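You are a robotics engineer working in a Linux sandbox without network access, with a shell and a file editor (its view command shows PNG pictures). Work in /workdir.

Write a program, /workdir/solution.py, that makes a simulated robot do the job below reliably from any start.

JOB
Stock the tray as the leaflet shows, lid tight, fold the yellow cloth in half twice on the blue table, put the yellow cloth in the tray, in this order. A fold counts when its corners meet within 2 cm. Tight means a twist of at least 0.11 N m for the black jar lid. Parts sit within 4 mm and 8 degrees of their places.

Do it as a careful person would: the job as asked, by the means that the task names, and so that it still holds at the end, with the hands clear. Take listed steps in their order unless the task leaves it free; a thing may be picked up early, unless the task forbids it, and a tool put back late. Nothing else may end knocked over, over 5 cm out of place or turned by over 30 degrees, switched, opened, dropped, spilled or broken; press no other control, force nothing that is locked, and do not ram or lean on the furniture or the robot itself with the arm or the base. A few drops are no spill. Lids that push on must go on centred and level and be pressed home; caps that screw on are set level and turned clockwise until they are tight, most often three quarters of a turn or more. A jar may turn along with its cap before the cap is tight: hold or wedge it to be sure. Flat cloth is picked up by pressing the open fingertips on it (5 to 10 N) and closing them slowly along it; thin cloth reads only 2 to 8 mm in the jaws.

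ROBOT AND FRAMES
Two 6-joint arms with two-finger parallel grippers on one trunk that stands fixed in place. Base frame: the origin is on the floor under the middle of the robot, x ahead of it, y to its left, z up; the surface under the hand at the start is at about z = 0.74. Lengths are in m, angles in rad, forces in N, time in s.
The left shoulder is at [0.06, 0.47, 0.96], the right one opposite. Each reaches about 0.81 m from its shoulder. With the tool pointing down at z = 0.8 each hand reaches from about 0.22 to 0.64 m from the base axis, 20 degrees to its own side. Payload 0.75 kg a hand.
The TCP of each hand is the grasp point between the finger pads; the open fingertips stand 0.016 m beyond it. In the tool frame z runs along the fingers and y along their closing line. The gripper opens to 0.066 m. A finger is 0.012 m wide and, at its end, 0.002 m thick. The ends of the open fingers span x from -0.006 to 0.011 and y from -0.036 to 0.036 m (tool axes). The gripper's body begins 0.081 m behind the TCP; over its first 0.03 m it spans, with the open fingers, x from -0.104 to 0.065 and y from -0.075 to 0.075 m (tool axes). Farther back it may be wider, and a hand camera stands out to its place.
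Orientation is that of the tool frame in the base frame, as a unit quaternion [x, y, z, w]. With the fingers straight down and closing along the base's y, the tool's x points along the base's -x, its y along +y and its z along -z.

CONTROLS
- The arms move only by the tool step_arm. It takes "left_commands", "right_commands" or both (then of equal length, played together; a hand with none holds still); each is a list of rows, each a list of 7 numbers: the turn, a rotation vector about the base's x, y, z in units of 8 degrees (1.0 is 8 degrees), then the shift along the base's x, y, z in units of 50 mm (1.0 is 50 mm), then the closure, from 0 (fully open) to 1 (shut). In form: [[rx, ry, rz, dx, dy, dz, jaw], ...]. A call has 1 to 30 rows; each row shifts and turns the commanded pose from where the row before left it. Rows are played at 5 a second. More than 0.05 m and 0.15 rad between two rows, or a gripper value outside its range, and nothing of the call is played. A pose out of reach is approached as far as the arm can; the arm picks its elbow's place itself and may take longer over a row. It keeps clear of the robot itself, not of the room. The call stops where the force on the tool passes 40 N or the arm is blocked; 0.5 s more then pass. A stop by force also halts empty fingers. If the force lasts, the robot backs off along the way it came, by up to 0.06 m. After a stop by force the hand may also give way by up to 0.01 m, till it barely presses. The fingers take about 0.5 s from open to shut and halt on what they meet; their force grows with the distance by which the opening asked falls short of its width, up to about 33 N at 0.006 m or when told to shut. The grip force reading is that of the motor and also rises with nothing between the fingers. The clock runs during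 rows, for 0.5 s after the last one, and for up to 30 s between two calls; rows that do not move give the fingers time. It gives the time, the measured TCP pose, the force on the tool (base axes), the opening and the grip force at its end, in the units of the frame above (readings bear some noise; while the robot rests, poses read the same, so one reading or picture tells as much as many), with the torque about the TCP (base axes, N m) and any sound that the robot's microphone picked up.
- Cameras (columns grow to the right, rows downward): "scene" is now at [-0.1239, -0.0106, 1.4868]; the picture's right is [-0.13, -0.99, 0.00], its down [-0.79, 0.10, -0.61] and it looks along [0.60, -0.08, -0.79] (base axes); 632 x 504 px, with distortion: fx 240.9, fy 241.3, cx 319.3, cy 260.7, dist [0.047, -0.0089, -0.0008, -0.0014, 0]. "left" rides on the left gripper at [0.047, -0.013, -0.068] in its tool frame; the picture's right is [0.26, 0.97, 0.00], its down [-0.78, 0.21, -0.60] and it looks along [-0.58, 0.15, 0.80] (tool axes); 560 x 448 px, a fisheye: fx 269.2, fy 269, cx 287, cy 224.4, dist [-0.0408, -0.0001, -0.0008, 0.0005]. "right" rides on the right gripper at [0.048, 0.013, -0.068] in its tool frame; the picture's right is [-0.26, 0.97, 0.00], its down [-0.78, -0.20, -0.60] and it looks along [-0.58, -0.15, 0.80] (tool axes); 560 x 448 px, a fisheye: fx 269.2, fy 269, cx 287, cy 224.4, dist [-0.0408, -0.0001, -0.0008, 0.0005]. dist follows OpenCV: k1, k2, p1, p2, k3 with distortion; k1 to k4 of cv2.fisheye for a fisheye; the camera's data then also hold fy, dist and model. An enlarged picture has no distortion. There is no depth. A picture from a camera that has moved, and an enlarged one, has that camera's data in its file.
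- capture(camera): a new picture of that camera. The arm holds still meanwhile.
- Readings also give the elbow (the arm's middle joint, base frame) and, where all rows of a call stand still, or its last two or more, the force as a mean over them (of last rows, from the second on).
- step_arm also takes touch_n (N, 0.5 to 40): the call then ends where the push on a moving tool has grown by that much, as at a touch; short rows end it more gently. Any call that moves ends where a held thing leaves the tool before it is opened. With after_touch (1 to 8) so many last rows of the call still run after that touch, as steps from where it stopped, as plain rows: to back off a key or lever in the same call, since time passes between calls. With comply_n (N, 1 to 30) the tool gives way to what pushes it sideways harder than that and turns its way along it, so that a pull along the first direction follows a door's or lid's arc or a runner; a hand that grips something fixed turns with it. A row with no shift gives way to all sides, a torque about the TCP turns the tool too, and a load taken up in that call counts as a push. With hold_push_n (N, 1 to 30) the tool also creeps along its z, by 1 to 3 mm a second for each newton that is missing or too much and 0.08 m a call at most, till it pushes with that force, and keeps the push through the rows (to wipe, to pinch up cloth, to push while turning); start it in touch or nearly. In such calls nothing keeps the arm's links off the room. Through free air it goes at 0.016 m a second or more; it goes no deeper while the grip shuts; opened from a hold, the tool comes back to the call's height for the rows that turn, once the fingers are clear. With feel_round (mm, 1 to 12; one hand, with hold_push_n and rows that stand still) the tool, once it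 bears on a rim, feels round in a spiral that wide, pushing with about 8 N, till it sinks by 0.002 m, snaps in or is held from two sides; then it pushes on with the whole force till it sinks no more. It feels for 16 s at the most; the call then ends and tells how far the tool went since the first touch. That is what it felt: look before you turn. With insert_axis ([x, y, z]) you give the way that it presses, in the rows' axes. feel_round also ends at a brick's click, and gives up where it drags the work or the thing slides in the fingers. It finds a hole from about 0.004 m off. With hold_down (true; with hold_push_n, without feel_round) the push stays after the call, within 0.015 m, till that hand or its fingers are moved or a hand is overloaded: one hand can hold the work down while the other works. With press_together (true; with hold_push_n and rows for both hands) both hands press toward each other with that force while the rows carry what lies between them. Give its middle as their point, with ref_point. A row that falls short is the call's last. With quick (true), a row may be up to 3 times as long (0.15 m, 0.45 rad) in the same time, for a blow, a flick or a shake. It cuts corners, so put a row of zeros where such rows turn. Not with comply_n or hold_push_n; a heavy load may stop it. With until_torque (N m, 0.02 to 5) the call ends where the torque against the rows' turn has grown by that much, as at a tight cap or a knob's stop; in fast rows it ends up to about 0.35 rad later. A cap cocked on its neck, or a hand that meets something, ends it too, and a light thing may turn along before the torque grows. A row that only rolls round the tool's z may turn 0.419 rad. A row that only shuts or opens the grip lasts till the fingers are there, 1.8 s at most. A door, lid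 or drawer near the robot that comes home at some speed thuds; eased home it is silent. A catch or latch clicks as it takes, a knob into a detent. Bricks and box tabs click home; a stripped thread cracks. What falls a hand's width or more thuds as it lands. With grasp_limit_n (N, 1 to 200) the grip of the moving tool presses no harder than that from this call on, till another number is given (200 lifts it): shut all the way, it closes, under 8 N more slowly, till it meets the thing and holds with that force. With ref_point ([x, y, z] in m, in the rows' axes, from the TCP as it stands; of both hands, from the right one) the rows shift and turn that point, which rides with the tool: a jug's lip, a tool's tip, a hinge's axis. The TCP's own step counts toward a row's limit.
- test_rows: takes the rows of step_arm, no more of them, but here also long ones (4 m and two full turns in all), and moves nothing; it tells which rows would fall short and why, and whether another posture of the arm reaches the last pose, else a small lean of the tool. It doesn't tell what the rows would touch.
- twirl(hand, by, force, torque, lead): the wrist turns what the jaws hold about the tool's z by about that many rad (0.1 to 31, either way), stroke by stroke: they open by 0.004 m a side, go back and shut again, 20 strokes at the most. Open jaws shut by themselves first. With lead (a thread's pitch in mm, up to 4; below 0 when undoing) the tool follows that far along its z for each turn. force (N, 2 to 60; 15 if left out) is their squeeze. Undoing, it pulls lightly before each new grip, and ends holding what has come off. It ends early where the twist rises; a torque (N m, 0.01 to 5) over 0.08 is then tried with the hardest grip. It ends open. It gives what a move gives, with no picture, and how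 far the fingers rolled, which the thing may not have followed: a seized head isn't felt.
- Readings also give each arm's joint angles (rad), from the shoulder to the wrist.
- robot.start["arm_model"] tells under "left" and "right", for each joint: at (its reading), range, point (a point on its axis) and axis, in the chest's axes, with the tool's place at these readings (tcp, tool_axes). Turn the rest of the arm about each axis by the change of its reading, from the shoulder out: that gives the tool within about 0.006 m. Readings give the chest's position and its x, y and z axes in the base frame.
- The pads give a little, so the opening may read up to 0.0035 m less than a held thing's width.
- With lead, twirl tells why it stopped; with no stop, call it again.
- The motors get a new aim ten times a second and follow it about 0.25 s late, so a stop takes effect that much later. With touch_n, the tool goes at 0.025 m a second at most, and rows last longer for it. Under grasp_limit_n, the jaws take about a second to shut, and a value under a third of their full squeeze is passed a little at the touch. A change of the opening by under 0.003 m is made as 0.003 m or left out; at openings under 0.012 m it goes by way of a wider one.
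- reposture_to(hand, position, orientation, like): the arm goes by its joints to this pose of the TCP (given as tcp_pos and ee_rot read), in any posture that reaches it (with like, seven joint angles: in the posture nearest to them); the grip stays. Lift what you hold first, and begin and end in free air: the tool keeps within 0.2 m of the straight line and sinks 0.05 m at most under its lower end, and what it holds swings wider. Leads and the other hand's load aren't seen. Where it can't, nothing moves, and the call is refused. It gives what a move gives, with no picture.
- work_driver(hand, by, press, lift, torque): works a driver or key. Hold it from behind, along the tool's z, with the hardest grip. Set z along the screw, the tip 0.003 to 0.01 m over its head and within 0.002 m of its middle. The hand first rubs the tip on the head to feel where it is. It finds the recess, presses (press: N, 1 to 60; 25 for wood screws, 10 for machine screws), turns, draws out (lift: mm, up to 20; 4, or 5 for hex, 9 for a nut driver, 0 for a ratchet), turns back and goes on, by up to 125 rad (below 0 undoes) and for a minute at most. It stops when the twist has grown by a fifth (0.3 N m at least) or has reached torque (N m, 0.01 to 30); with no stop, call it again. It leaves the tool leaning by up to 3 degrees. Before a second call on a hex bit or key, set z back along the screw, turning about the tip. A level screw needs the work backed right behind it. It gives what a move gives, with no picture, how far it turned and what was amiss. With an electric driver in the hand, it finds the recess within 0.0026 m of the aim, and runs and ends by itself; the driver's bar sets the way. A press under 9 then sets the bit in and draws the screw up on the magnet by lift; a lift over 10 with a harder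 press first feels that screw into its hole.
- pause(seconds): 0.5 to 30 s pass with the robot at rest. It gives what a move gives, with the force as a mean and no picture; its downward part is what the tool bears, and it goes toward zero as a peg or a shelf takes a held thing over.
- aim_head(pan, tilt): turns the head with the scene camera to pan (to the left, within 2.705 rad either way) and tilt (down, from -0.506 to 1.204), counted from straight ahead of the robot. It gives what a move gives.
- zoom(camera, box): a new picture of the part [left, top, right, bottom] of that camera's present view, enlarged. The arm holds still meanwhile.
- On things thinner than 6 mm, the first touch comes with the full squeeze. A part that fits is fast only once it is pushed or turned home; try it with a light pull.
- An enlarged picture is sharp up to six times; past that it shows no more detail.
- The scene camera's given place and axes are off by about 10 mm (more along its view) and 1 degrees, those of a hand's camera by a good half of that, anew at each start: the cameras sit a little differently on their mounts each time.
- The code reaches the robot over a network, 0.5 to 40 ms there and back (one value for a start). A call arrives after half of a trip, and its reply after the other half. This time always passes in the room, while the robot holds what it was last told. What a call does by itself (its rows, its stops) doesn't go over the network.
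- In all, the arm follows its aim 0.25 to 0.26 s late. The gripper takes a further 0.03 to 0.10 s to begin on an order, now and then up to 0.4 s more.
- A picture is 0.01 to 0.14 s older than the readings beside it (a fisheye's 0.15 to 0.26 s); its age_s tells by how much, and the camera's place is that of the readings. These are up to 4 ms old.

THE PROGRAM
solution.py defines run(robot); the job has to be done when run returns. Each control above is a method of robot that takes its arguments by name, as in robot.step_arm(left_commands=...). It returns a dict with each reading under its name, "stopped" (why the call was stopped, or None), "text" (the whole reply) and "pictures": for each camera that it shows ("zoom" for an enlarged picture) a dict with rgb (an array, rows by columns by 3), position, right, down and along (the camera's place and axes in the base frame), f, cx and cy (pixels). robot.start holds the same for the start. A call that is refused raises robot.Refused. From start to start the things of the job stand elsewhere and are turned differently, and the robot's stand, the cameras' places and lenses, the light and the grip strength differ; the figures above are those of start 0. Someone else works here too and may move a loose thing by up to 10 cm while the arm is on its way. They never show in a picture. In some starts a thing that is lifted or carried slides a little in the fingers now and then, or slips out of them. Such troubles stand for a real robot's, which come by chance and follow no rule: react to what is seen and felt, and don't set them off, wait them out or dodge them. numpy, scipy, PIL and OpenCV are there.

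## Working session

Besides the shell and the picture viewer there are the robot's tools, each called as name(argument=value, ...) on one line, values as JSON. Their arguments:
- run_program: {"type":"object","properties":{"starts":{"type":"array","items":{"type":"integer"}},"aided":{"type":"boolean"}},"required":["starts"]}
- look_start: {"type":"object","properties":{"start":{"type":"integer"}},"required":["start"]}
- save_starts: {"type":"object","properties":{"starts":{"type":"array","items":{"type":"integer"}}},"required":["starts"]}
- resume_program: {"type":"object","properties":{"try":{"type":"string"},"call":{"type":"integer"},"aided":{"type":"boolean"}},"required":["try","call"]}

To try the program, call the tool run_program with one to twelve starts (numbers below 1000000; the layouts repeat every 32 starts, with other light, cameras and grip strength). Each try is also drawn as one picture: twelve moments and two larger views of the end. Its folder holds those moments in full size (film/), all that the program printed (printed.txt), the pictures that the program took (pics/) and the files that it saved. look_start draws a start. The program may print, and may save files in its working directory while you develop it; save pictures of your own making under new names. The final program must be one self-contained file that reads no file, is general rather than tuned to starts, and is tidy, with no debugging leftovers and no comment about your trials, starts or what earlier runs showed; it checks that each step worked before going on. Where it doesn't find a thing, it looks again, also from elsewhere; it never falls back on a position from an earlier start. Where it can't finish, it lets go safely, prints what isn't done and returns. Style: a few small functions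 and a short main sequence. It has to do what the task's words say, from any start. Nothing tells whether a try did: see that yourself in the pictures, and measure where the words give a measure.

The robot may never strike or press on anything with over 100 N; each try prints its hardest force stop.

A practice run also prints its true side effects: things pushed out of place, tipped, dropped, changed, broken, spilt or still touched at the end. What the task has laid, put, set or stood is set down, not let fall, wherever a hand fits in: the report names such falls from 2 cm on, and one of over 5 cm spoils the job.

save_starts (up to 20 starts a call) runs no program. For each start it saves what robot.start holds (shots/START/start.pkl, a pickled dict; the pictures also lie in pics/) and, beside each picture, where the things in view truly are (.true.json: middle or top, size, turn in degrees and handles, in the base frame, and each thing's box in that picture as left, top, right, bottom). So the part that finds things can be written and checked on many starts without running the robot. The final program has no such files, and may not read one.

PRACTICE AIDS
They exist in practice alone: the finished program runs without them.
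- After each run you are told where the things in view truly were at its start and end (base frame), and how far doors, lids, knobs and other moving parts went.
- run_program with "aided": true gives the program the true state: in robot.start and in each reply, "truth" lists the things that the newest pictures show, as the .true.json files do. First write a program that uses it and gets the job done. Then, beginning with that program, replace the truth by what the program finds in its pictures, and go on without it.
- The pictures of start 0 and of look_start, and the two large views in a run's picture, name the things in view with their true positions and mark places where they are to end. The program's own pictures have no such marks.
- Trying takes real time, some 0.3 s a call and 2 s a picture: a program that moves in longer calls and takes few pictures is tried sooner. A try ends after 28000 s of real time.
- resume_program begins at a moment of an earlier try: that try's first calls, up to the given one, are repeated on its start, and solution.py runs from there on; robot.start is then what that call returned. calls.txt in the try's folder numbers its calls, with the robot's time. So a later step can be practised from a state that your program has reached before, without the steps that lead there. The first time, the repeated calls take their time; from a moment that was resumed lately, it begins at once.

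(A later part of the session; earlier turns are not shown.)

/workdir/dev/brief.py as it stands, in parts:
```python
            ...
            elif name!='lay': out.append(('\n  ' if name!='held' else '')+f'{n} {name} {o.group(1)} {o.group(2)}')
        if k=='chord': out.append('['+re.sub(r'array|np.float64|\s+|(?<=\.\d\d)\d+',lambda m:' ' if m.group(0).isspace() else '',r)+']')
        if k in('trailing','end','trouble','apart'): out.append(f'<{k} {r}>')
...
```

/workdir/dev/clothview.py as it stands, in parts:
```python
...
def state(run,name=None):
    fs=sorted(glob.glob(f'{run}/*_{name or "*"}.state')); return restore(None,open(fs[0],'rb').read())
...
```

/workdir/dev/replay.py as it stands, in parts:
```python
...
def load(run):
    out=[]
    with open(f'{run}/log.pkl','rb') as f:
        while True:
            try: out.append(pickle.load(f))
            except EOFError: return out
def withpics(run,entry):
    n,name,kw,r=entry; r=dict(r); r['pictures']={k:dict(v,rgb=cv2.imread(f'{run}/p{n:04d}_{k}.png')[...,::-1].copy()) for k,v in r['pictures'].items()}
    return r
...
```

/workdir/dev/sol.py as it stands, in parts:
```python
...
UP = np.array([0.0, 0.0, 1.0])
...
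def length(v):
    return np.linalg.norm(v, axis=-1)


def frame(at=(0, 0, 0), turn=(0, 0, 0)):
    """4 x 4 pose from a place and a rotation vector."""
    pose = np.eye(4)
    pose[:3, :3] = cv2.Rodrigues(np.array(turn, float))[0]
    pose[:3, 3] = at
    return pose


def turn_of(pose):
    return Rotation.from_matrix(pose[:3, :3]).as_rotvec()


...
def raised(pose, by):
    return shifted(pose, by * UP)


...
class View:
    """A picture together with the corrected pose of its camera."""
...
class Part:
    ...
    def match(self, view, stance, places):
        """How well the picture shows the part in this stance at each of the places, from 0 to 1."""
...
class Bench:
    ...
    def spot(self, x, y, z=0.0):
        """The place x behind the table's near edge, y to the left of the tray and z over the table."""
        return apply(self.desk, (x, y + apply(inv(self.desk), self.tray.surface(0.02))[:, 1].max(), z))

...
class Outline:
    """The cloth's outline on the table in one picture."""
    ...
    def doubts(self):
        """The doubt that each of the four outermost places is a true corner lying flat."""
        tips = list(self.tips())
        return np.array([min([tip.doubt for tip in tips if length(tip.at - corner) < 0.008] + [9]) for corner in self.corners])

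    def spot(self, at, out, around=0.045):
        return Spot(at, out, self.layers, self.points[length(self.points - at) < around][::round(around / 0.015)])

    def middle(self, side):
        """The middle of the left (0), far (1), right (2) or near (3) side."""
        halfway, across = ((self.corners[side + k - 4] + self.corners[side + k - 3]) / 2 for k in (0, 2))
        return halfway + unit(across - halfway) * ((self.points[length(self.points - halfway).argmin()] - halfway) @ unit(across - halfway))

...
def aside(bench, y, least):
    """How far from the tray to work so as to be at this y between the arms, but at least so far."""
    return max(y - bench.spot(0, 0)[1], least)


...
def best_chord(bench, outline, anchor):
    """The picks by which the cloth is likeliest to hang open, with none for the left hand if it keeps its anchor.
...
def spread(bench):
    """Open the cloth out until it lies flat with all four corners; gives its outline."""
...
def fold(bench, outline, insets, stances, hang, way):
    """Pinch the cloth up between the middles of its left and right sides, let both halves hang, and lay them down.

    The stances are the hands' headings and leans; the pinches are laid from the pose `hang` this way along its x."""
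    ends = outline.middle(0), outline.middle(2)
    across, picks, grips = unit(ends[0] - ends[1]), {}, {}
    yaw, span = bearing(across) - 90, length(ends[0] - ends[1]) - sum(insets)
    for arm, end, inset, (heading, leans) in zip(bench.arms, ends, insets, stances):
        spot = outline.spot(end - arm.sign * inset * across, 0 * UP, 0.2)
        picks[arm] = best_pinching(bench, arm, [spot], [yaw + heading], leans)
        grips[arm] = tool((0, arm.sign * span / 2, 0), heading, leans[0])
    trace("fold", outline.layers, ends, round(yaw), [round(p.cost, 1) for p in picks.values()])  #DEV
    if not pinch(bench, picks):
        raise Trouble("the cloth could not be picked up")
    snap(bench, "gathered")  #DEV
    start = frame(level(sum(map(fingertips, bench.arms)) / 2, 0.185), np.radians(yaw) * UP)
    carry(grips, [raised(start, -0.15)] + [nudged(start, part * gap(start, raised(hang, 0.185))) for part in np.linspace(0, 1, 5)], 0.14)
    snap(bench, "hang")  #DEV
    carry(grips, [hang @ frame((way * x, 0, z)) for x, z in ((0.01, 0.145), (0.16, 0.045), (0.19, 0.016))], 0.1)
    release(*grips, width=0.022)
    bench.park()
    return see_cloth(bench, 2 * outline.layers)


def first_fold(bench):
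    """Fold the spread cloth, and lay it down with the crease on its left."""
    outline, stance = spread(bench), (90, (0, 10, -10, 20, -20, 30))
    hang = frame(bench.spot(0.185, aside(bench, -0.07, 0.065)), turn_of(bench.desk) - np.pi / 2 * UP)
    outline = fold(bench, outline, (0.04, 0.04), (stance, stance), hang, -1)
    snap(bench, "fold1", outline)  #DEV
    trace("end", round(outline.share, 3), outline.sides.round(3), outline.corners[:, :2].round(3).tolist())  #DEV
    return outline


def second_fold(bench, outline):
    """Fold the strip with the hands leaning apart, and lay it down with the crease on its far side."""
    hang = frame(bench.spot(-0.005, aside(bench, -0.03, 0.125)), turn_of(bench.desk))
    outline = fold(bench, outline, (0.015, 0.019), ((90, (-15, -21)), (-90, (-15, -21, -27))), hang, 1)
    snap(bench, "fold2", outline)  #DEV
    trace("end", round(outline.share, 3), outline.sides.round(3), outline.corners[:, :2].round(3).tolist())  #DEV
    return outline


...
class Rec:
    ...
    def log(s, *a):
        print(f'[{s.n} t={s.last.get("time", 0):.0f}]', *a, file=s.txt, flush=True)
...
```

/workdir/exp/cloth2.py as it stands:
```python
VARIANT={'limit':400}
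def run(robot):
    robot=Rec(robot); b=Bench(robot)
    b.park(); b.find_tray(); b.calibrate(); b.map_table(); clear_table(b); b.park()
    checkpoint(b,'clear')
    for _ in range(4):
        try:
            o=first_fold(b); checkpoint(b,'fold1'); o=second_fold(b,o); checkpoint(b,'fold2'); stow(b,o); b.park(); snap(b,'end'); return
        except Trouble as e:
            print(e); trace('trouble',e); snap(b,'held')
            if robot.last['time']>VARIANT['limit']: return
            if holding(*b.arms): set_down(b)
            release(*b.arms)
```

```bash
cd /workdir && python3 - <<'E'
p='src/85_handling.py'; s=open(p).read()
s=s.replace('''    outline, stance = spread(bench), (90, (0, 10, -10, 20, -20, 30))
    hang = frame(bench.spot(0.185, aside(bench, -0.07, 0.065)), turn_of(bench.desk) - np.pi / 2 * UP)
    outline = fold(bench, outline, (0.04, 0.04), (stance, stance), hang, -1)''','''    hang = frame(bench.spot(0.175, aside(bench, -0.06, 0.065)), turn_of(bench.desk) - np.pi / 2 * UP)
    outline = fold(bench, spread(bench), (0.04, 0.03), ((90, (0, 10, -10, 20)), (90, (25, 0, 10, 18, 32))), hang, -1)''')
s=s.replace('0.185), np.radians(yaw) * UP)','0.175), np.radians(yaw) * UP)').replace('raised(start, -0.15)','raised(start, -0.14)').replace('raised(hang, 0.185)','raised(hang, 0.17)')
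s=s.replace('((0.01, 0.145), (0.16, 0.045), (0.19, 0.016))','((0.012, 0.14), (0.15, 0.045), (0.18, 0.016))')
s=s.replace('bench.spot(-0.005, aside(bench, -0.03, 0.125))','bench.spot(0.005, aside(bench, -0.03, 0.125))')
open(p,'w').write(s)
E
python3 build.py exp/cloth2.py; python3 dev/chk85.py 0 22 2>&1 | cut -c1-170 | sed 's/np.float64//g' | grep -v "tilt \[15, 15\]"
cat > dev/chk86.py <<'E'
import sys,os,re; sys.path.insert(0,'/workdir/dev')
os.environ['TRACE']='1'
from clothview import *
import sol,time
for run in sorted(glob.glob('runs/022_start*')):
    b=state(run,'clear'); log=load(run)
    for l in open(run+'/log.txt'):
        m=re.match(r'\[(\d+) t=(\d+)\] snap (spread|fold1) \((\[\[.*\]\]), ([\d.]+)\)',l)
        if m and (float(m.group(5))>0.87 or m.group(3)=='fold1'):
            n=int(m.group(1))-(m.group(3)=='fold1'); o=Outline(b,View(withpics(run,log[n])['pictures']['zoom'],b.correction),layers=1+(m.group(3)=='fold1'))
            C=np.array(eval(m.group(4)))
            print(run[5:],n,round(o.share,2),o.sides.round(3),o.doubts().round(1),[int(1000*length(C[:,:2]-c[:2]).min()) for c in o.corners],o.middle(0).round(3))
            if run[-2:] in('t0','18') and m.group(3)=='spread': t=time.process_time(); best_chord(b,o,None); print(round(time.process_time()-t,1))
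E
python3 dev/chk86.py | cut -c1-200
```

```text
0 [ 0.245  -0.1631  0.74  ]
    pick tilt [0, 0] strain [(0.8), (0.1)] room [67, 45] apart 64 tips [[0.43, 0.16, 0.74], [0.43, -0.09, 0.74]]
   costs [(3.5), (0.8)]
    way tilt [0, 25] strain [(0.8), (0.3)] room [101, 46] apart 88 tips [[0.43, 0.16, 0.78], [0.43, -0.09, 0.78]]
    way tilt [0, 25] strain [(0.8), (0.2)] room [169, 140] apart 88 tips [[0.43, 0.16, 0.92], [0.43, -0.09, 0.92]]
    way tilt [0, 25] strain [(0.9), (0.1)] room [173, 123] apart 88 tips [[0.48, 0.13, 0.91], [0.38, -0.1, 0.91]]
    way tilt [15, 25] strain [(0.8), (0.0)] room [137, 109] apart 86 tips [[0.51, 0.08, 0.91], [0.34, -0.1, 0.91]]
    way tilt [30, 25] strain [(0.8), (0.2)] room [113, 107] apart 76 tips [[0.54, 0.01, 0.91], [0.31, -0.08, 0.91]]
    way tilt [48, 25] strain [(0.7), (0.4)] room [113, 106] apart 35 tips [[0.55, -0.06, 0.91], [0.3, -0.06, 0.91]]
    way tilt [42, 25] strain [(0.7), (0.4)] room [103, 76] apart 48 tips [[0.55, -0.05, 0.88], [0.3, -0.05, 0.88]]
    way tilt [12, 26] strain [(0.7), (0.9)] room [66, 20] apart 77 tips [[0.55, 0.09, 0.78], [0.3, 0.09, 0.78]]
    way tilt [9, 31] strain [(0.5), (1.0)] room [73, 18] apart 87 tips [[0.55, 0.12, 0.76], [0.3, 0.12, 0.76]]
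   costs [(4.8), (5.1)]
   costs [(2.1)]
22 [ 0.3    -0.1599  0.74  ]
    pick tilt [0, 0] strain [(0.8), (0.6)] room [67, 45] apart 64 tips [[0.49, 0.16, 0.74], [0.49, -0.09, 0.74]]
   costs [(3.3), (1.5)]
    way tilt [0, 25] strain [(0.8), (0.3)] room [101, 46] apart 88 tips [[0.49, 0.16, 0.78], [0.49, -0.09, 0.78]]
    way tilt [0, 25] strain [(0.8), (0.2)] room [188, 139] apart 88 tips [[0.49, 0.16, 0.92], [0.49, -0.09, 0.92]]
    way tilt [9, 25] strain [(1.1), (0.1)] room [186, 121] apart 90 tips [[0.53, 0.13, 0.91], [0.43, -0.1, 0.91]]
    way tilt [24, 25] strain [(1.0), (0.0)] room [159, 119] apart 83 tips [[0.57, 0.08, 0.91], [0.39, -0.1, 0.91]]
    way tilt [42, 25] strain [(0.7), (0.1)] room [144, 107] apart 74 tips [[0.59, 0.01, 0.91], [0.36, -0.08, 0.91]]
    way tilt [60, 25] strain [(1.6), (0.3)] room [123, 106] apart 25 tips [[0.6, -0.06, 0.91], [0.35, -0.06, 0.91]]
    way tilt [57, 25] strain [(1.5), (0.4)] room [112, 76] apart 19 tips [[0.6, -0.05, 0.88], [0.35, -0.05, 0.88]]
    way tilt [24, 28] strain [(0.7), (1.0)] room [83, 72] apart 77 tips [[0.6, 0.09, 0.78], [0.35, 0.09, 0.78]]
    way tilt [21, 34] strain [(0.5), (1.1)] room [57, 35] apart 83 tips [[0.6, 0.12, 0.76], [0.35, 0.12, 0.76]]
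   costs [(4.6), (5.8)]
    way tilt [15, 17] strain [(0.7), (1.2)] room [89, 57] apart 41 tips [[0.49, 0.1, 0.78], [0.49, -0.02, 0.78]]
    way tilt [15, 22] strain [(0.7), (1.3)] room [198, 137] apart 45 tips [[0.49, 0.1, 0.92], [0.49, -0.02, 0.92]]
   costs [(3.4)]
022_start0 135 0.88 [0.336 0.289 0.315 0.277] [2.9 9.  0.6 0. ] [35, 33, 3, 5] [0.454 0.154 0.742]
chord 7.5 [array([0.6109, 0.142 , 0.742 ]), array([0.2831, 0.1388, 0.742 ])] (np.float64(13.408259530568989), np.float64(2.9454222820906946))
0.1
022_start0 244 0.96 [0.316 0.294 0.308 0.314] [0.  9.  0.5 1. ] [2, 34, 4, 2] [0.467 0.188 0.742]
chord 3.1 [array([0.3195, 0.2001, 0.742 ]), array([ 0.3006, -0.1143,  0.742 ])] (np.float64(0.03639522950728065), np.float64(0.9865330201282859))
0.2
022_start0 282 0.5 [0.148 0.321 0.152 0.313] [4.2 0.3 0.  3.1] [1, 147, 147, 1] [0.336 0.237 0.744]
022_start18 168 0.98 [0.35  0.302 0.295 0.314] [9.  9.  1.9 2.8] [8, 58, 25, 2] [0.462 0.188 0.742]
chord 6.7 [array([0.5915, 0.1928, 0.742 ]), array([ 0.5998, -0.1194,  0.742 ])] (np.float64(6.467143636584977), np.float64(1.9475767632895766))
0.1
022_start18 188 0.99 [0.351 0.302 0.314 0.316] [9.  9.  2.2 0.1] [8, 59, 19, 2] [0.466 0.183 0.742]
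chord 5.8 [array([ 0.286 , -0.1245,  0.742 ]), array([ 0.5874, -0.1257,  0.742 ])] (np.float64(0.05600161009570428), np.float64(2.1569381678552872))
0.1
022_start18 226 0.51 [0.161 0.324 0.157 0.317] [3.7 0.4 0.  2.9] [2, 157, 155, 2] [0.349 0.267 0.744]
022_start22 228 0.95 [0.322 0.278 0.298 0.315] [1.  6.9 3.3 1.9] [2, 37, 11, 6] [0.499 0.177 0.742]
022_start22 265 0.49 [0.153 0.319 0.154 0.306] [4.3 1.  0.4 3. ] [2, 151, 149, 3] [0.4   0.25  0.744]
022_start3 188 0.95 [0.265 0.31  0.311 0.307] [0.2 4.9 1.  4.7] [6, 29, 4, 5] [0.452 0.204 0.742]
022_start5 163 0.98 [0.336 0.267 0.322 0.317] [9.  1.2 5.2 0.3] [1, 26, 52, 2] [0.414 0.29  0.742]
022_start5 179 0.97 [0.312 0.265 0.323 0.315] [9.  1.  4.8 0.2] [1, 2, 52, 3] [0.401 0.291 0.742]
022_start6 154 0.99 [0.337 0.318 0.312 0.284] [0.1 9.  3.  9. ] [1, 52, 7, 17] [0.464 0.193 0.742]
022_start7 169 0.5 [0.147 0.318 0.158 0.315] [5.7 0.3 0.5 2.7] [11, 150, 160, 3] [0.353 0.258 0.744]
022_start8 309 0.49 [0.155 0.322 0.142 0.313] [2.5 0.7 0.  9. ] [7, 146, 138, 0] [0.382 0.236 0.744]
022_start9 166 0.88 [0.316 0.289 0.306 0.302] [0.4 6.5 1.  9. ] [4, 30, 6, 8] [0.449 0.177 0.742]
022_start9 205 0.47 [0.153 0.303 0.131 0.306] [9.  0.8 0.9 1.1] [3, 145, 129, 1] [0.364 0.246 0.744]
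```

run_program(starts=[0,1,2,3,4,5,6,7,8,9,18,22], aided=true)

```text
start 0: the program ran to its end; ended at 412 s after 266 calls; force stops 0; side effects: trial jar on the floor; trial lid on the floor; trial stick on the floor; trial spray on the floor; trial roller broken; compress cloth is still touched; picture: runs/025_start0/film.png
truly, at the start (base frame, m): white tester jar middle [0.428, 0.024, 0.766], turned -115.0 degrees; tester spray middle [0.358, 0.119, 0.779], turned 15.0 degrees; orange roll-on middle [0.615, 0.052, 0.775], turned -66.0 degrees; massage stick middle [0.475, -0.083, 0.749], turned -88.0 degrees; black jar lid middle [0.501, 0.01, 0.747], turned -99.0 degrees; yellow cloth middle [0.541, 0.269, 0.758], its own corners [[0.503, 0.198, 0.741], [0.442, 0.336, 0.742], [0.588, 0.251, 0.767], [0.619, 0.146, 0.741]], 29% lying open; blue table top [0.546, 0.018, 0.74], turned 90.0 degrees; tray top [0.416, -0.282, 0.746], turned -90.0 degrees; wooden tray middle [0.45, -0.282, 0.755], turned -90.0 degrees; red coupling middle [0.516, 0.572, 0.748], turned 90.0 degrees
truly, at the end (base frame, m): orange roll-on middle [-8.434, 3.437, -59.972], turned -83.0 degrees; massage stick middle [0.593, -0.108, 0.01], turned -82.0 degrees; yellow cloth middle [0.535, 0.022, 0.749], its own corners [[0.598, 0.186, 0.764], [0.403, -0.015, 0.751], [0.543, -0.115, 0.763], [0.485, -0.045, 0.751]], 40% lying open; blue table top [0.546, 0.018, 0.74], turned 90.0 degrees; tray top [0.416, -0.282, 0.746], turned -90.0 degrees; spray carton middle [0.346, -0.56, 0.756], turned -6.0 degrees; soap middle [0.461, -0.56, 0.75], turned -6.0 degrees; wooden tray middle [0.45, -0.282, 0.755], turned -90.0 degrees; red coupling middle [0.516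, 0.572, 0.748], turned 90.0 degrees; tray leaflet middle [0.737, -0.199, 0.873], turned -89.0 degrees; balm tin middle [0.551, -0.565, 0.749], turned -90.0 degrees; gift box inner wall middle [0.446, -0.673, 0.741], turned to -0.0 degrees (shut 90.0, open 0.0); gift box right front ear middle [0.325, -0.726, 0.741], turned to -0.0 degrees (shut 90.0, open 0.0); nozzle stand middle [0.776, 0.57, 0.853], turned -90.0 degrees; gift box wall top middle [0.446, -0.7, 0.741], turned to -0.0 degrees (shut 90.0, open 0.0); gift box front wall middle [0.446, -0.728, 0.741], turned to -0.0 degrees (shut 90.0, open 0.0)
truly, parts that move: gift box inner wall turns from 90 (shut) to 0 (open) degrees: -0 at the start, -0 to -0 on the way, -0 at the end; gift box right front ear turns from 90 (shut) to 0 (open) degrees: -0 at the start, -0 to -0 on the way, -0 at the end; gift box wall top turns from 90 (shut) to 0 (open) degrees: -0 at the start, -0 to -0 on the way, -0 at the end; gift box front wall turns from 90 (shut) to 0 (open) degrees: -0 at the start, -0 to -0 on the way, -0 at the end
practice time is up

start 1: the program ran to its end; ended at 413 s after 274 calls; force stops 0; side effects: trial jar on the floor; trial lid on the floor; trial stick on the floor; trial spray on the floor; trial roller broken; compress cloth is still touched; picture: runs/025_start1/film.png
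truly, at the start (base frame, m): white tester jar middle [0.428, 0.22, 0.766], turned 163.0 degrees; tester spray middle [0.39, 0.119, 0.779], turned -48.0 degrees; orange roll-on middle [0.472, 0.031, 0.775], turned -25.0 degrees; massage stick middle [0.454, -0.083, 0.749], turned -62.0 degrees; black jar lid middle [0.347, 0.009, 0.747], turned 91.0 degrees; yellow cloth middle [0.548, 0.353, 0.757], its own corners [[0.504, 0.285, 0.741], [0.478, 0.408, 0.769], [0.589, 0.332, 0.768], [0.615, 0.229, 0.742]], 28% lying open; blue table top [0.546, 0.018, 0.74], turned 90.0 degrees; tray top [0.416, -0.282, 0.746], turned -90.0 degrees; wooden tray middle [0.45, -0.282, 0.755], turned -90.0 degrees
truly, at the end (base frame, m): orange roll-on middle [-8.448, 3.44, -59.966], turned -26.0 degrees; yellow cloth middle [0.43, 0.093, 0.752], its own corners [[0.421, 0.034, 0.741], [0.552, 0.243, 0.765], [0.432, -0.005, 0.79], [0.339, 0.016, 0.748]], 35% lying open; blue table top [0.546, 0.018, 0.74], turned 90.0 degrees; tray top [0.416, -0.282, 0.746], turned -90.0 degrees; spray carton middle [0.346, -0.56, 0.756], turned -6.0 degrees; red coupling middle [0.516, 0.572, 0.748], turned 90.0 degrees; soap middle [0.461, -0.56, 0.75], turned -6.0 degrees; nozzle stand middle [0.776, 0.57, 0.853], turned -90.0 degrees; wooden tray middle [0.45, -0.282, 0.755], turned -90.0 degrees; balm tin middle [0.551, -0.565, 0.749], turned -90.0 degrees; gift box inner wall middle [0.446, -0.673, 0.741], turned to -0.0 degrees (shut 90.0, open 0.0); tray leaflet middle [0.729, -0.145, 0.873], turned -92.0 degrees; gift box right front ear middle [0.326, -0.726, 0.741], turned to -0.0 degrees (shut 90.0, open 0.0); gift box wall top middle [0.446, -0.7, 0.741], turned to -0.0 degrees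 (shut 90.0, open 0.0); gift box front wall middle [0.446, -0.727, 0.741], turned to -0.0 degrees (shut 90.0, open 0.0); blue coupling middle [0.461, 0.672, 0.748], turned 90.0 degrees
truly, parts that move: gift box inner wall turns from 90 (shut) to 0 (open) degrees: -0 at the start, -0 to -0 on the way, -0 at the end; gift box right front ear turns from 90 (shut) to 0 (open) degrees: -0 at the start, -0 to -0 on the way, -0 at the end; gift box wall top turns from 90 (shut) to 0 (open) degrees: -0 at the start, -0 to -0 on the way, -0 at the end; gift box front wall turns from 90 (shut) to 0 (open) degrees: -0 at the start, -0 to -0 on the way, -0 at the end
practice time is up

start 2: the program ran to its end; ended at 426 s after 270 calls; force stops 0; side effects: trial jar on the floor; trial lid on the floor; trial spray on the floor; trial roller broken; compress cloth is still touched; picture: runs/025_start2/film.png
truly, at the start (base frame, m): white tester jar middle [0.544, 0.084, 0.766], turned 114.0 degrees; tester spray middle [0.508, 0.185, 0.779], turned 75.0 degrees; orange roll-on middle [0.28, 0.043, 0.775], turned -27.0 degrees; massage stick middle [0.412, -0.047, 0.749], turned -74.0 degrees; black jar lid middle [0.459, 0.07, 0.747], turned -119.0 degrees; yellow cloth middle [0.57, 0.298, 0.758], its own corners [[0.517, 0.238, 0.741], [0.494, 0.38, 0.742], [0.631, 0.268, 0.755], [0.627, 0.163, 0.741]], 28% lying open; blue table top [0.546, 0.018, 0.74], turned 90.0 degrees; tray top [0.416, -0.282, 0.746], turned -90.0 degrees; wooden tray middle [0.45, -0.282, 0.755], turned -90.0 degrees; tray leaflet middle [0.746, -0.186, 0.873], turned -91.0 degrees
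truly, at the end (base frame, m): white tester jar middle [0.186, 0.273, 0.022], turned 135.0 degrees; orange roll-on middle [-8.453, 3.447, -59.965], turned -20.0 degrees; massage stick middle [0.042, -0.222, 0.055], turned 104.0 degrees; black jar lid middle [0.224, 0.163, 0.01], turned 13.0 degrees; yellow cloth middle [0.497, 0.069, 0.746], its own corners [[0.411, 0.254, 0.741], [0.41, -0.042, 0.741], [0.492, -0.109, 0.748], [0.542, 0.088, 0.742]], 54% lying open; blue table top [0.546, 0.018, 0.74], turned 90.0 degrees; tray top [0.416, -0.282, 0.746], turned -90.0 degrees; spray carton middle [0.346, -0.56, 0.756], turned -6.0 degrees; red coupling middle [0.516, 0.572, 0.748], turned 90.0 degrees; soap middle [0.461, -0.56, 0.75], turned -6.0 degrees; wooden tray middle [0.45, -0.282, 0.755], turned -90.0 degrees; nozzle stand middle [0.776, 0.57, 0.853], turned -90.0 degrees; gift box inner wall middle [0.446, -0.673, 0.741], turned to -0.0 degrees (shut 90.0, open 0.0); balm tin middle [0.551, -0.565, 0.749], turned -90.0 degrees; gift box right front ear middle [0.325, -0.726, 0.741], turned to -0.0 degrees (shut 90.0, open 0.0); gift box wall top middle [0.446, -0.7, 0.741], turned to -0.0 degrees (shut 90.0, open 0.0)
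truly, parts that move: gift box inner wall turns from 90 (shut) to 0 (open) degrees: -0 at the start, -0 to -0 on the way, -0 at the end; gift box right front ear turns from 90 (shut) to 0 (open) degrees: -0 at the start, -0 to -0 on the way, -0 at the end; gift box wall top turns from 90 (shut) to 0 (open) degrees: -0 at the start, -0 to -0 on the way, -0 at the end; gift box front wall turns from 90 (shut) to 0 (open) degrees: -0 at the start, -0 to -0 on the way, -0 at the end
practice time is up

start 3: the program ran to its end; ended at 427 s after 274 calls; force stops 0; side effects: trial lid on the floor; trial stick on the floor; trial spray on the floor; trial roller on the floor; compress cloth is still touched; picture: runs/025_start3/film.png
truly, at the start (base frame, m): white tester jar middle [0.498, 0.133, 0.766], turned 73.0 degrees; tester spray middle [0.442, 0.022, 0.779], turned -59.0 degrees; orange roll-on middle [0.492, -0.109, 0.775], turned 145.0 degrees; massage stick middle [0.376, -0.092, 0.749], turned -107.0 degrees; black jar lid middle [0.315, 0.026, 0.747], turned -125.0 degrees; yellow cloth middle [0.529, 0.352, 0.758], its own corners [[0.484, 0.29, 0.741], [0.429, 0.433, 0.753], [0.563, 0.338, 0.778], [0.616, 0.258, 0.743]], 29% lying open; blue table top [0.546, 0.018, 0.74], turned 90.0 degrees; tray top [0.416, -0.282, 0.746], turned -90.0 degrees; wooden tray middle [0.45, -0.282, 0.755], turned -90.0 degrees; tray leaflet middle [0.739, -0.124, 0.873], turned -89.0 degrees
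truly, at the end (base frame, m): white tester jar middle [0.506, 0.157, 0.766], turned 65.0 degrees; orange roll-on middle [0.254, -0.181, 0.01], turned -170.0 degrees; massage stick middle [0.121, -0.329, 0.01], turned 77.0 degrees; yellow cloth middle [0.492, 0.03, 0.749], its own corners [[0.328, -0.113, 0.741], [0.383, 0.191, 0.741], [0.583, 0.147, 0.761], [0.571, -0.111, 0.743]], 77% lying open; blue table top [0.546, 0.018, 0.74], turned 90.0 degrees; tray top [0.416, -0.282, 0.746], turned -90.0 degrees; tray leaflet middle [0.739, -0.124, 0.873], turned -89.0 degrees; spray carton middle [0.346, -0.56, 0.756], turned -6.0 degrees; soap middle [0.461, -0.56, 0.75], turned -6.0 degrees; wooden tray middle [0.45, -0.282, 0.755], turned -90.0 degrees; gift box inner wall middle [0.446, -0.673, 0.741], turned to -0.0 degrees (shut 90.0, open 0.0); balm tin middle [0.551, -0.565, 0.749], turned -90.0 degrees; gift box right front ear middle [0.325, -0.726, 0.741], turned to -0.0 degrees (shut 90.0, open 0.0); yellow plug middle [0.624, 0.573, 0.746], turned 90.0 degrees; gift box wall top middle [0.446, -0.7, 0.741], turned to -0.0 degrees (shut 90.0, open 0.0); red coupling middle [0.516, 0.572, 0.748], turned 90.0 degrees
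truly, parts that move: gift box inner wall turns from 90 (shut) to 0 (open) degrees: -0 at the start, -0 to -0 on the way, -0 at the end; gift box right front ear turns from 90 (shut) to 0 (open) degrees: -0 at the start, -0 to -0 on the way, -0 at the end; gift box wall top turns from 90 (shut) to 0 (open) degrees: -0 at the start, -0 to -0 on the way, -0 at the end; gift box front wall turns from 90 (shut) to 0 (open) degrees: -0 at the start, -0 to -0 on the way, -0 at the end
practice time is up

start 4: the program ran to its end; ended at 413 s after 270 calls; force stops 0; side effects: trial jar on the floor; trial lid on the floor; trial stick on the floor; trial spray on the floor; trial roller broken; picture: runs/025_start4/film.png
truly, at the start (base frame, m): white tester jar middle [0.551, -0.107, 0.766], turned 162.0 degrees; tester spray middle [0.302, 0.171, 0.779], turned -117.0 degrees; orange roll-on middle [0.328, 0.053, 0.775], turned 97.0 degrees; massage stick middle [0.358, -0.083, 0.749], turned -127.0 degrees; black jar lid middle [0.455, 0.05, 0.747], turned 119.0 degrees; yellow cloth middle [0.563, 0.325, 0.756], its own corners [[0.498, 0.278, 0.741], [0.511, 0.428, 0.742], [0.619, 0.298, 0.756], [0.587, 0.2, 0.741]], 31% lying open; blue table top [0.546, 0.018, 0.74], turned 90.0 degrees; tray top [0.416, -0.282, 0.746], turned -90.0 degrees; wooden tray middle [0.45, -0.282, 0.755], turned -90.0 degrees; tray leaflet middle [0.732, -0.202, 0.873], turned -90.0 degrees
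truly, at the end (base frame, m): orange roll-on middle [-8.46, 3.44, -59.967], turned 104.0 degrees; yellow cloth middle [0.49, 0.046, 0.743], its own corners [[0.327, -0.106, 0.742], [0.379, 0.188, 0.741], [0.628, 0.198, 0.754], [0.575, -0.096, 0.743]], 78% lying open; blue table top [0.546, 0.018, 0.74], turned 90.0 degrees; tray top [0.416, -0.282, 0.746], turned -90.0 degrees; spray carton middle [0.346, -0.56, 0.756], turned -6.0 degrees; soap middle [0.461, -0.56, 0.75], turned -6.0 degrees; wooden tray middle [0.45, -0.282, 0.755], turned -90.0 degrees; red coupling middle [0.516, 0.572, 0.748], turned 90.0 degrees; balm tin middle [0.551, -0.565, 0.749], turned -90.0 degrees; gift box inner wall middle [0.446, -0.673, 0.741], turned to -0.0 degrees (shut 90.0, open 0.0); gift box right front ear middle [0.326, -0.726, 0.741], turned to -0.0 degrees (shut 90.0, open 0.0); blue coupling middle [0.461, 0.672, 0.748], turned 90.0 degrees; gift box wall top middle [0.446, -0.7, 0.741], turned to -0.0 degrees (shut 90.0, open 0.0); gift box front wall middle [0.446, -0.727, 0.741], turned to -0.0 degrees (shut 90.0, open 0.0)
truly, parts that move: gift box inner wall turns from 90 (shut) to 0 (open) degrees: -0 at the start, -0 to -0 on the way, -0 at the end; gift box right front ear turns from 90 (shut) to 0 (open) degrees: -0 at the start, -0 to -0 on the way, -0 at the end; gift box wall top turns from 90 (shut) to 0 (open) degrees: -0 at the start, -0 to -0 on the way, -0 at the end; gift box front wall turns from 90 (shut) to 0 (open) degrees: -0 at the start, -0 to -0 on the way, -0 at the end
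practice time is up

start 5: the program ran to its end; ended at 414 s after 273 calls; force stops 0; side effects: trial lid on the floor; trial stick on the floor; trial spray on the floor; trial roller broken; compress cloth is still touched; picture: runs/025_start5/film.png
truly, at the start (base frame, m): white tester jar middle [0.507, 0.015, 0.766], turned 103.0 degrees; tester spray middle [0.508, 0.206, 0.779], turned -122.0 degrees; orange roll-on middle [0.418, -0.022, 0.775], turned 173.0 degrees; massage stick middle [0.405, 0.033, 0.749], turned -100.0 degrees; black jar lid middle [0.341, 0.144, 0.747], turned -74.0 degrees; yellow cloth middle [0.585, 0.425, 0.758], its own corners [[0.574, 0.35, 0.741], [0.493, 0.452, 0.766], [0.609, 0.419, 0.78], [0.707, 0.349, 0.742]], 26% lying open; blue table top [0.546, 0.118, 0.74], turned 90.0 degrees; tray top [0.416, -0.182, 0.746], turned -90.0 degrees; wooden tray middle [0.45, -0.182, 0.755], turned -90.0 degrees; red coupling middle [0.516, 0.672, 0.748], turned 90.0 degrees
truly, at the end (base frame, m): white tester jar middle [0.054, 0.186, 0.068], turned -143.0 degrees; orange roll-on middle [-8.447, 3.555, -59.966], turned 172.0 degrees; yellow cloth middle [0.473, 0.144, 0.743], its own corners [[0.303, 0.0, 0.744], [0.336, 0.315, 0.742], [0.579, 0.269, 0.762], [0.619, -0.018, 0.745]], 92% lying open; blue table top [0.546, 0.118, 0.74], turned 90.0 degrees; tray top [0.416, -0.182, 0.746], turned -90.0 degrees; spray carton middle [0.346, -0.46, 0.756], turned -6.0 degrees; soap middle [0.461, -0.46, 0.75], turned -6.0 degrees; gift box right front ear middle [0.325, -0.626, 0.741], turned to -0.0 degrees (shut 90.0, open 0.0); gift box inner wall middle [0.446, -0.573, 0.741], turned to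 -0.0 degrees (shut 90.0, open 0.0); gift box wall top middle [0.446, -0.6, 0.741], turned to -0.0 degrees (shut 90.0, open 0.0); gift box front wall middle [0.446, -0.628, 0.741], turned to -0.0 degrees (shut 90.0, open 0.0); balm tin middle [0.551, -0.465, 0.749], turned -90.0 degrees; tray leaflet middle [0.74, -0.117, 0.873], turned -90.0 degrees; yellow plug middle [0.624, 0.673, 0.746], turned 90.0 degrees; red coupling middle [0.516, 0.672, 0.748], turned 90.0 degrees; gift box right side middle [0.325, -0.723, 0.741], turned to 0.0 degrees (shut 90.0, open 0.0)
truly, parts that move: gift box right front ear turns from 90 (shut) to 0 (open) degrees: -0 at the start, -0 to -0 on the way, -0 at the end; gift box inner wall turns from 90 (shut) to 0 (open) degrees: -0 at the start, -0 to -0 on the way, -0 at the end; gift box wall top turns from 90 (shut) to 0 (open) degrees: -0 at the start, -0 to -0 on the way, -0 at the end; gift box front wall turns from 90 (shut) to 0 (open) degrees: -0 at the start, -0 to -0 on the way, -0 at the end; gift box right side turns from 90 (shut) to 0 (open) degrees: 0 at the start, 0 to 0 on the way, 0 at the end
practice time is up

start 6: the program ran to its end; ended at 421 s after 269 calls; force stops 0; side effects: trial jar on the floor; trial lid on the floor; trial stick on the floor; trial spray on the floor; trial roller broken; picture: runs/025_start6/film.png
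truly, at the start (base frame, m): white tester jar middle [0.568, -0.085, 0.766], turned 90.0 degrees; tester spray middle [0.434, 0.092, 0.779], turned -26.0 degrees; orange roll-on middle [0.378, 0.063, 0.775], turned 120.0 degrees; massage stick middle [0.479, -0.067, 0.749], turned -75.0 degrees; black jar lid middle [0.475, 0.018, 0.747], turned -103.0 degrees; yellow cloth middle [0.518, 0.277, 0.756], its own corners [[0.502, 0.188, 0.743], [0.412, 0.301, 0.765], [0.566, 0.277, 0.767], [0.656, 0.215, 0.742]], 31% lying open; blue table top [0.546, 0.018, 0.74], turned 90.0 degrees; tray top [0.416, -0.282, 0.746], turned -90.0 degrees; wooden tray middle [0.45, -0.282, 0.755], turned -90.0 degrees
truly, at the end (base frame, m): orange roll-on middle [-8.456, 3.442, -59.966], turned 124.0 degrees; massage stick middle [0.2, -0.154, 0.01], turned 87.0 degrees; yellow cloth middle [0.312, 0.002, 0.747], its own corners [[0.26, 0.077, 0.649], [0.383, -0.002, 0.759], [0.389, -0.084, 0.763], [0.28, 0.001, 0.741]], 24% lying open; blue table top [0.546, 0.018, 0.74], turned 90.0 degrees; tray top [0.416, -0.282, 0.746], turned -90.0 degrees; spray carton middle [0.346, -0.56, 0.756], turned -6.0 degrees; soap middle [0.461, -0.56, 0.75], turned -6.0 degrees; wooden tray middle [0.45, -0.282, 0.755], turned -90.0 degrees; gift box inner wall middle [0.446, -0.673, 0.741], turned to -0.0 degrees (shut 90.0, open 0.0); balm tin middle [0.551, -0.565, 0.749], turned -90.0 degrees; gift box right front ear middle [0.326, -0.726, 0.741], turned to -0.0 degrees (shut 90.0, open 0.0); gift box wall top middle [0.446, -0.7, 0.741], turned to -0.0 degrees (shut 90.0, open 0.0); gift box front wall middle [0.446, -0.727, 0.741], turned to -0.0 degrees (shut 90.0, open 0.0)
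truly, parts that move: gift box inner wall turns from 90 (shut) to 0 (open) degrees: -0 at the start, -0 to -0 on the way, -0 at the end; gift box right front ear turns from 90 (shut) to 0 (open) degrees: -0 at the start, -0 to -0 on the way, -0 at the end; gift box wall top turns from 90 (shut) to 0 (open) degrees: -0 at the start, -0 to -0 on the way, -0 at the end; gift box front wall turns from 90 (shut) to 0 (open) degrees: -0 at the start, -0 to -0 on the way, -0 at the end
the cloth could not be carried

start 7: the program ran to its end; ended at 411 s after 267 calls; force stops 0; side effects: trial jar on the floor; trial lid on the floor; trial stick on the floor; trial spray on the floor; trial roller broken; compress cloth is still touched; picture: runs/025_start7/film.png
truly, at the start (base frame, m): white tester jar middle [0.506, -0.073, 0.766], turned -52.0 degrees; tester spray middle [0.513, 0.01, 0.779], turned -72.0 degrees; orange roll-on middle [0.417, 0.1, 0.775], turned 151.0 degrees; massage stick middle [0.414, -0.114, 0.749], turned -78.0 degrees; black jar lid middle [0.638, 0.079, 0.747], turned -127.0 degrees; yellow cloth middle [0.512, 0.324, 0.758], its own corners [[0.459, 0.263, 0.741], [0.446, 0.414, 0.742], [0.565, 0.296, 0.762], [0.548, 0.196, 0.741]], 26% lying open; tray top [0.416, -0.282, 0.746], turned -90.0 degrees; wooden tray middle [0.45, -0.282, 0.755], turned -90.0 degrees; tray leaflet middle [0.741, -0.202, 0.873], turned -90.0 degrees
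truly, at the end (base frame, m): orange roll-on middle [-8.456, 3.442, -59.966], turned 156.0 degrees; yellow cloth middle [0.48, 0.035, 0.743], its own corners [[0.332, 0.197, 0.744], [0.335, -0.116, 0.741], [0.583, -0.122, 0.756], [0.584, 0.166, 0.775]], 86% lying open; blue table top [0.546, 0.018, 0.74], turned 90.0 degrees; tray top [0.416, -0.282, 0.746], turned -90.0 degrees; spray carton middle [0.346, -0.56, 0.756], turned -6.0 degrees; soap middle [0.461, -0.56, 0.75], turned -6.0 degrees; tray leaflet middle [0.741, -0.202, 0.873], turned -90.0 degrees; wooden tray middle [0.45, -0.282, 0.755], turned -90.0 degrees; yellow plug middle [0.624, 0.573, 0.746], turned 90.0 degrees; gift box inner wall middle [0.446, -0.673, 0.741], turned to -0.0 degrees (shut 90.0, open 0.0); red coupling middle [0.516, 0.572, 0.748], turned 90.0 degrees; balm tin middle [0.551, -0.565, 0.749], turned -90.0 degrees; gift box right front ear middle [0.326, -0.726, 0.741], turned to -0.0 degrees (shut 90.0, open 0.0); gift box wall top middle [0.446, -0.7, 0.741], turned to -0.0 degrees (shut 90.0, open 0.0); nozzle stand middle [0.776, 0.57, 0.853], turned -90.0 degrees
truly, parts that move: gift box inner wall turns from 90 (shut) to 0 (open) degrees: -0 at the start, -0 to -0 on the way, -0 at the end; gift box right front ear turns from 90 (shut) to 0 (open) degrees: -0 at the start, -0 to -0 on the way, -0 at the end; gift box wall top turns from 90 (shut) to 0 (open) degrees: -0 at the start, -0 to -0 on the way, -0 at the end; gift box front wall turns from 90 (shut) to 0 (open) degrees: -0 at the start, -0 to -0 on the way, -0 at the end
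practice time is up

start 8: the program ran to its end; ended at 413 s after 278 calls; force stops 1, the hardest at 40 N; side effects: trial jar on the floor; trial lid on the floor; trial stick on the floor; trial spray on the floor; trial roller broken; compress cloth is still touched; picture: runs/025_start8/film.png
truly, at the start (base frame, m): white tester jar middle [0.502, 0.214, 0.766], turned 130.0 degrees; tester spray middle [0.611, 0.081, 0.779], turned 102.0 degrees; orange roll-on middle [0.343, 0.042, 0.775], turned -9.0 degrees; massage stick middle [0.431, 0.026, 0.749], turned -119.0 degrees; black jar lid middle [0.538, 0.003, 0.747], turned -108.0 degrees; yellow cloth middle [0.587, 0.379, 0.758], its own corners [[0.549, 0.308, 0.741], [0.5, 0.455, 0.741], [0.642, 0.381, 0.771], [0.644, 0.257, 0.741]], 30% lying open; blue table top [0.596, 0.068, 0.74], turned 90.0 degrees; tray top [0.466, -0.232, 0.746], turned -90.0 degrees; wooden tray middle [0.5, -0.232, 0.755], turned -90.0 degrees
truly, at the end (base frame, m): white tester jar middle [0.148, 0.314, 0.022], turned 112.0 degrees; orange roll-on middle [-8.401, 3.497, -59.965], turned -8.0 degrees; massage stick middle [0.239, 0.155, 0.011], turned -119.0 degrees; black jar lid middle [0.274, 0.242, 0.007], turned 1.0 degrees; yellow cloth middle [0.526, 0.141, 0.751], its own corners [[0.496, 0.088, 0.784], [0.601, 0.272, 0.758], [0.427, 0.058, 0.742], [0.446, 0.044, 0.749]], 29% lying open; blue table top [0.596, 0.068, 0.74], turned 90.0 degrees; tray top [0.466, -0.232, 0.746], turned -90.0 degrees; spray carton middle [0.396, -0.51, 0.756], turned -6.0 degrees; red coupling middle [0.566, 0.622, 0.748], turned 90.0 degrees; soap middle [0.511, -0.51, 0.75], turned -6.0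 degrees; gift box right front ear middle [0.376, -0.676, 0.741], turned to -0.0 degrees (shut 90.0, open 0.0); nozzle stand middle [0.826, 0.62, 0.853], turned -90.0 degrees; gift box inner wall middle [0.496, -0.623, 0.741], turned to -0.0 degrees (shut 90.0, open 0.0); gift box wall top middle [0.496, -0.65, 0.741], turned to -0.0 degrees (shut 90.0, open 0.0); balm tin middle [0.601, -0.515, 0.749], turned -90.0 degrees; gift box front wall middle [0.496, -0.677, 0.741], turned to -0.0 degrees (shut 90.0, open 0.0)
truly, parts that move: gift box right front ear turns from 90 (shut) to 0 (open) degrees: -0 at the start, -0 to -0 on the way, -0 at the end; gift box inner wall turns from 90 (shut) to 0 (open) degrees: -0 at the start, -0 to -0 on the way, -0 at the end; gift box wall top turns from 90 (shut) to 0 (open) degrees: -0 at the start, -0 to -0 on the way, -0 at the end; gift box front wall turns from 90 (shut) to 0 (open) degrees: -0 at the start, -0 to -0 on the way, -0 at the end
the cloth could not be carried
practice time is up

start 9: the program ran to its end; ended at 403 s after 260 calls; force stops 0; side effects: trial lid on the floor; trial stick on the floor; trial spray on the floor; trial roller on the floor; compress cloth is still touched; picture: runs/025_start9/film.png
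truly, at the start (base frame, m): white tester jar middle [0.433, 0.078, 0.766], turned -57.0 degrees; tester spray middle [0.511, -0.054, 0.779], turned 33.0 degrees; orange roll-on middle [0.507, 0.097, 0.775], turned 170.0 degrees; massage stick middle [0.355, -0.115, 0.749], turned -87.0 degrees; black jar lid middle [0.35, -0.015, 0.747], turned -45.0 degrees; yellow cloth middle [0.519, 0.363, 0.757], its own corners [[0.469, 0.302, 0.741], [0.438, 0.446, 0.742], [0.581, 0.344, 0.768], [0.581, 0.221, 0.741]], 32% lying open; blue table top [0.546, 0.018, 0.74], turned 90.0 degrees; tray top [0.416, -0.282, 0.746], turned -90.0 degrees; wooden tray middle [0.45, -0.282, 0.755], turned -90.0 degrees; tray leaflet middle [0.733, -0.19, 0.873], turned -93.0 degrees
truly, at the end (base frame, m): white tester jar middle [0.528, 0.084, 0.766], turned -62.0 degrees; massage stick middle [0.204, -0.193, 0.01], turned 37.0 degrees; yellow cloth middle [0.484, 0.106, 0.758], its own corners [[0.526, 0.057, 0.741], [0.435, -0.032, 0.741], [0.49, 0.099, 0.762], [0.534, 0.209, 0.741]], 28% lying open; blue table top [0.546, 0.018, 0.74], turned 90.0 degrees; tray top [0.416, -0.282, 0.746], turned -90.0 degrees; spray carton middle [0.346, -0.56, 0.756], turned -6.0 degrees; red coupling middle [0.516, 0.572, 0.748], turned 90.0 degrees; yellow plug middle [0.624, 0.573, 0.746], turned 90.0 degrees; soap middle [0.461, -0.56, 0.75], turned -6.0 degrees; nozzle stand middle [0.776, 0.57, 0.853], turned -90.0 degrees; wooden tray middle [0.45, -0.282, 0.755], turned -90.0 degrees; balm tin middle [0.551, -0.565, 0.749], turned -90.0 degrees; gift box inner wall middle [0.446, -0.673, 0.741], turned to -0.0 degrees (shut 90.0, open 0.0); gift box right front ear middle [0.326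, -0.726, 0.741], turned to -0.0 degrees (shut 90.0, open 0.0); gift box wall top middle [0.446, -0.7, 0.741], turned to -0.0 degrees (shut 90.0, open 0.0)
truly, parts that move: gift box inner wall turns from 90 (shut) to 0 (open) degrees: -0 at the start, -0 to -0 on the way, -0 at the end; gift box right front ear turns from 90 (shut) to 0 (open) degrees: -0 at the start, -0 to -0 on the way, -0 at the end; gift box wall top turns from 90 (shut) to 0 (open) degrees: -0 at the start, -0 to -0 on the way, -0 at the end; gift box front wall turns from 90 (shut) to 0 (open) degrees: -0 at the start, -0 to -0 on the way, -0 at the end
practice time is up

start 18: the program ran to its end; ended at 421 s after 278 calls; force stops 0; side effects: trial jar on the floor; trial lid on the floor; trial stick on the floor; trial spray on the floor; trial roller on the floor; picture: runs/025_start18/film.png
truly, at the start (base frame, m): white tester jar middle [0.57, 0.025, 0.766], turned -174.0 degrees; tester spray middle [0.495, -0.16, 0.779], turned -116.0 degrees; orange roll-on middle [0.379, -0.088, 0.775], turned 86.0 degrees; massage stick middle [0.412, -0.151, 0.749], turned -123.0 degrees; black jar lid middle [0.521, -0.062, 0.747], turned -28.0 degrees; yellow cloth middle [0.515, 0.242, 0.757], its own corners [[0.45, 0.182, 0.741], [0.457, 0.339, 0.743], [0.566, 0.229, 0.756], [0.565, 0.132, 0.741]], 29% lying open; blue table top [0.546, -0.032, 0.74], turned 90.0 degrees; tray top [0.416, -0.332, 0.746], turned -90.0 degrees
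truly, at the end (base frame, m): white tester jar middle [0.25, 0.234, 0.022], turned 117.0 degrees; black jar lid middle [0.24, -0.182, 0.007], turned -127.0 degrees; yellow cloth middle [0.493, 0.057, 0.743], its own corners [[0.555, -0.073, 0.745], [0.344, -0.104, 0.741], [0.358, 0.205, 0.741], [0.629, 0.212, 0.745]], 79% lying open; blue table top [0.546, -0.032, 0.74], turned 90.0 degrees; tray top [0.416, -0.332, 0.746], turned -90.0 degrees; spray carton middle [0.346, -0.61, 0.756], turned -6.0 degrees; wooden tray middle [0.45, -0.332, 0.755], turned -90.0 degrees; soap middle [0.461, -0.61, 0.75], turned -6.0 degrees; red coupling middle [0.516, 0.522, 0.748], turned 90.0 degrees; blue coupling middle [0.461, 0.622, 0.748], turned 90.0 degrees; balm tin middle [0.551, -0.615, 0.749], turned -90.0 degrees; gift box inner wall middle [0.446, -0.723, 0.741], turned to -0.0 degrees (shut 90.0, open 0.0)
truly, parts that move: gift box inner wall turns from 90 (shut) to 0 (open) degrees: -0 at the start, -0 to -0 on the way, -0 at the end
practice time is up

start 22: the program ran to its end; ended at 397 s after 261 calls; force stops 0; side effects: trial jar on the floor; trial lid on the floor; trial stick on the floor; trial spray on the floor; trial roller broken; picture: runs/025_start22/film.png
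truly, at the start (base frame, m): white tester jar middle [0.499, 0.01, 0.766], turned -136.0 degrees; tester spray middle [0.444, 0.144, 0.779], turned 176.0 degrees; orange roll-on middle [0.545, 0.153, 0.775], turned -170.0 degrees; massage stick middle [0.435, -0.09, 0.749], turned -56.0 degrees; black jar lid middle [0.576, -0.104, 0.747], turned -17.0 degrees; yellow cloth middle [0.602, 0.344, 0.757], its own corners [[0.551, 0.283, 0.741], [0.54, 0.451, 0.746], [0.644, 0.32, 0.76], [0.657, 0.205, 0.741]], 30% lying open; blue table top [0.596, 0.018, 0.74], turned 90.0 degrees; tray top [0.466, -0.282, 0.746], turned -90.0 degrees
truly, at the end (base frame, m): white tester jar middle [0.236, 0.213, 0.022], turned -174.0 degrees; tester spray middle [0.301, 0.006, 0.015], turned 89.0 degrees; orange roll-on middle [-8.395, 3.447, -59.966], turned -168.0 degrees; massage stick middle [0.148, -0.332, 0.01], turned 101.0 degrees; black jar lid middle [0.209, -0.212, 0.007], turned -68.0 degrees; yellow cloth middle [0.452, -0.259, 0.75], its own corners [[0.362, -0.198, 0.747], [0.375, -0.19, 0.763], [0.399, -0.17, 0.766], [0.39, -0.182, 0.763]], 28% lying open; blue table top [0.596, 0.018, 0.74], turned 90.0 degrees; tray top [0.466, -0.282, 0.746], turned -90.0 degrees; spray carton middle [0.396, -0.56, 0.756], turned -6.0 degrees; soap middle [0.511, -0.56, 0.75], turned -6.0 degrees; wooden tray middle [0.5, -0.282, 0.755], turned -90.0 degrees; gift box right front ear middle [0.375, -0.726, 0.741], turned to -0.0 degrees (shut 90.0, open 0.0); red coupling middle [0.566, 0.572, 0.748], turned 90.0 degrees; gift box inner wall middle [0.496, -0.673, 0.741], turned to -0.0 degrees (shut 90.0, open 0.0); blue coupling middle [0.511, 0.672, 0.748], turned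 90.0 degrees; balm tin middle [0.601, -0.565, 0.749], turned -90.0 degrees
truly, parts that move: gift box right front ear turns from 90 (shut) to 0 (open) degrees: -0 at the start, -0 to -0 on the way, -0 at the end; gift box inner wall turns from 90 (shut) to 0 (open) degrees: -0 at the start, -0 to -0 on the way, -0 at the end; gift box wall top turns from 90 (shut) to 0 (open) degrees: -0 at the start, -0 to -0 on the way, -0 at the end; gift box front wall turns from 90 (shut) to 0 (open) degrees: -0 at the start, -0 to -0 on the way, -0 at the end
```

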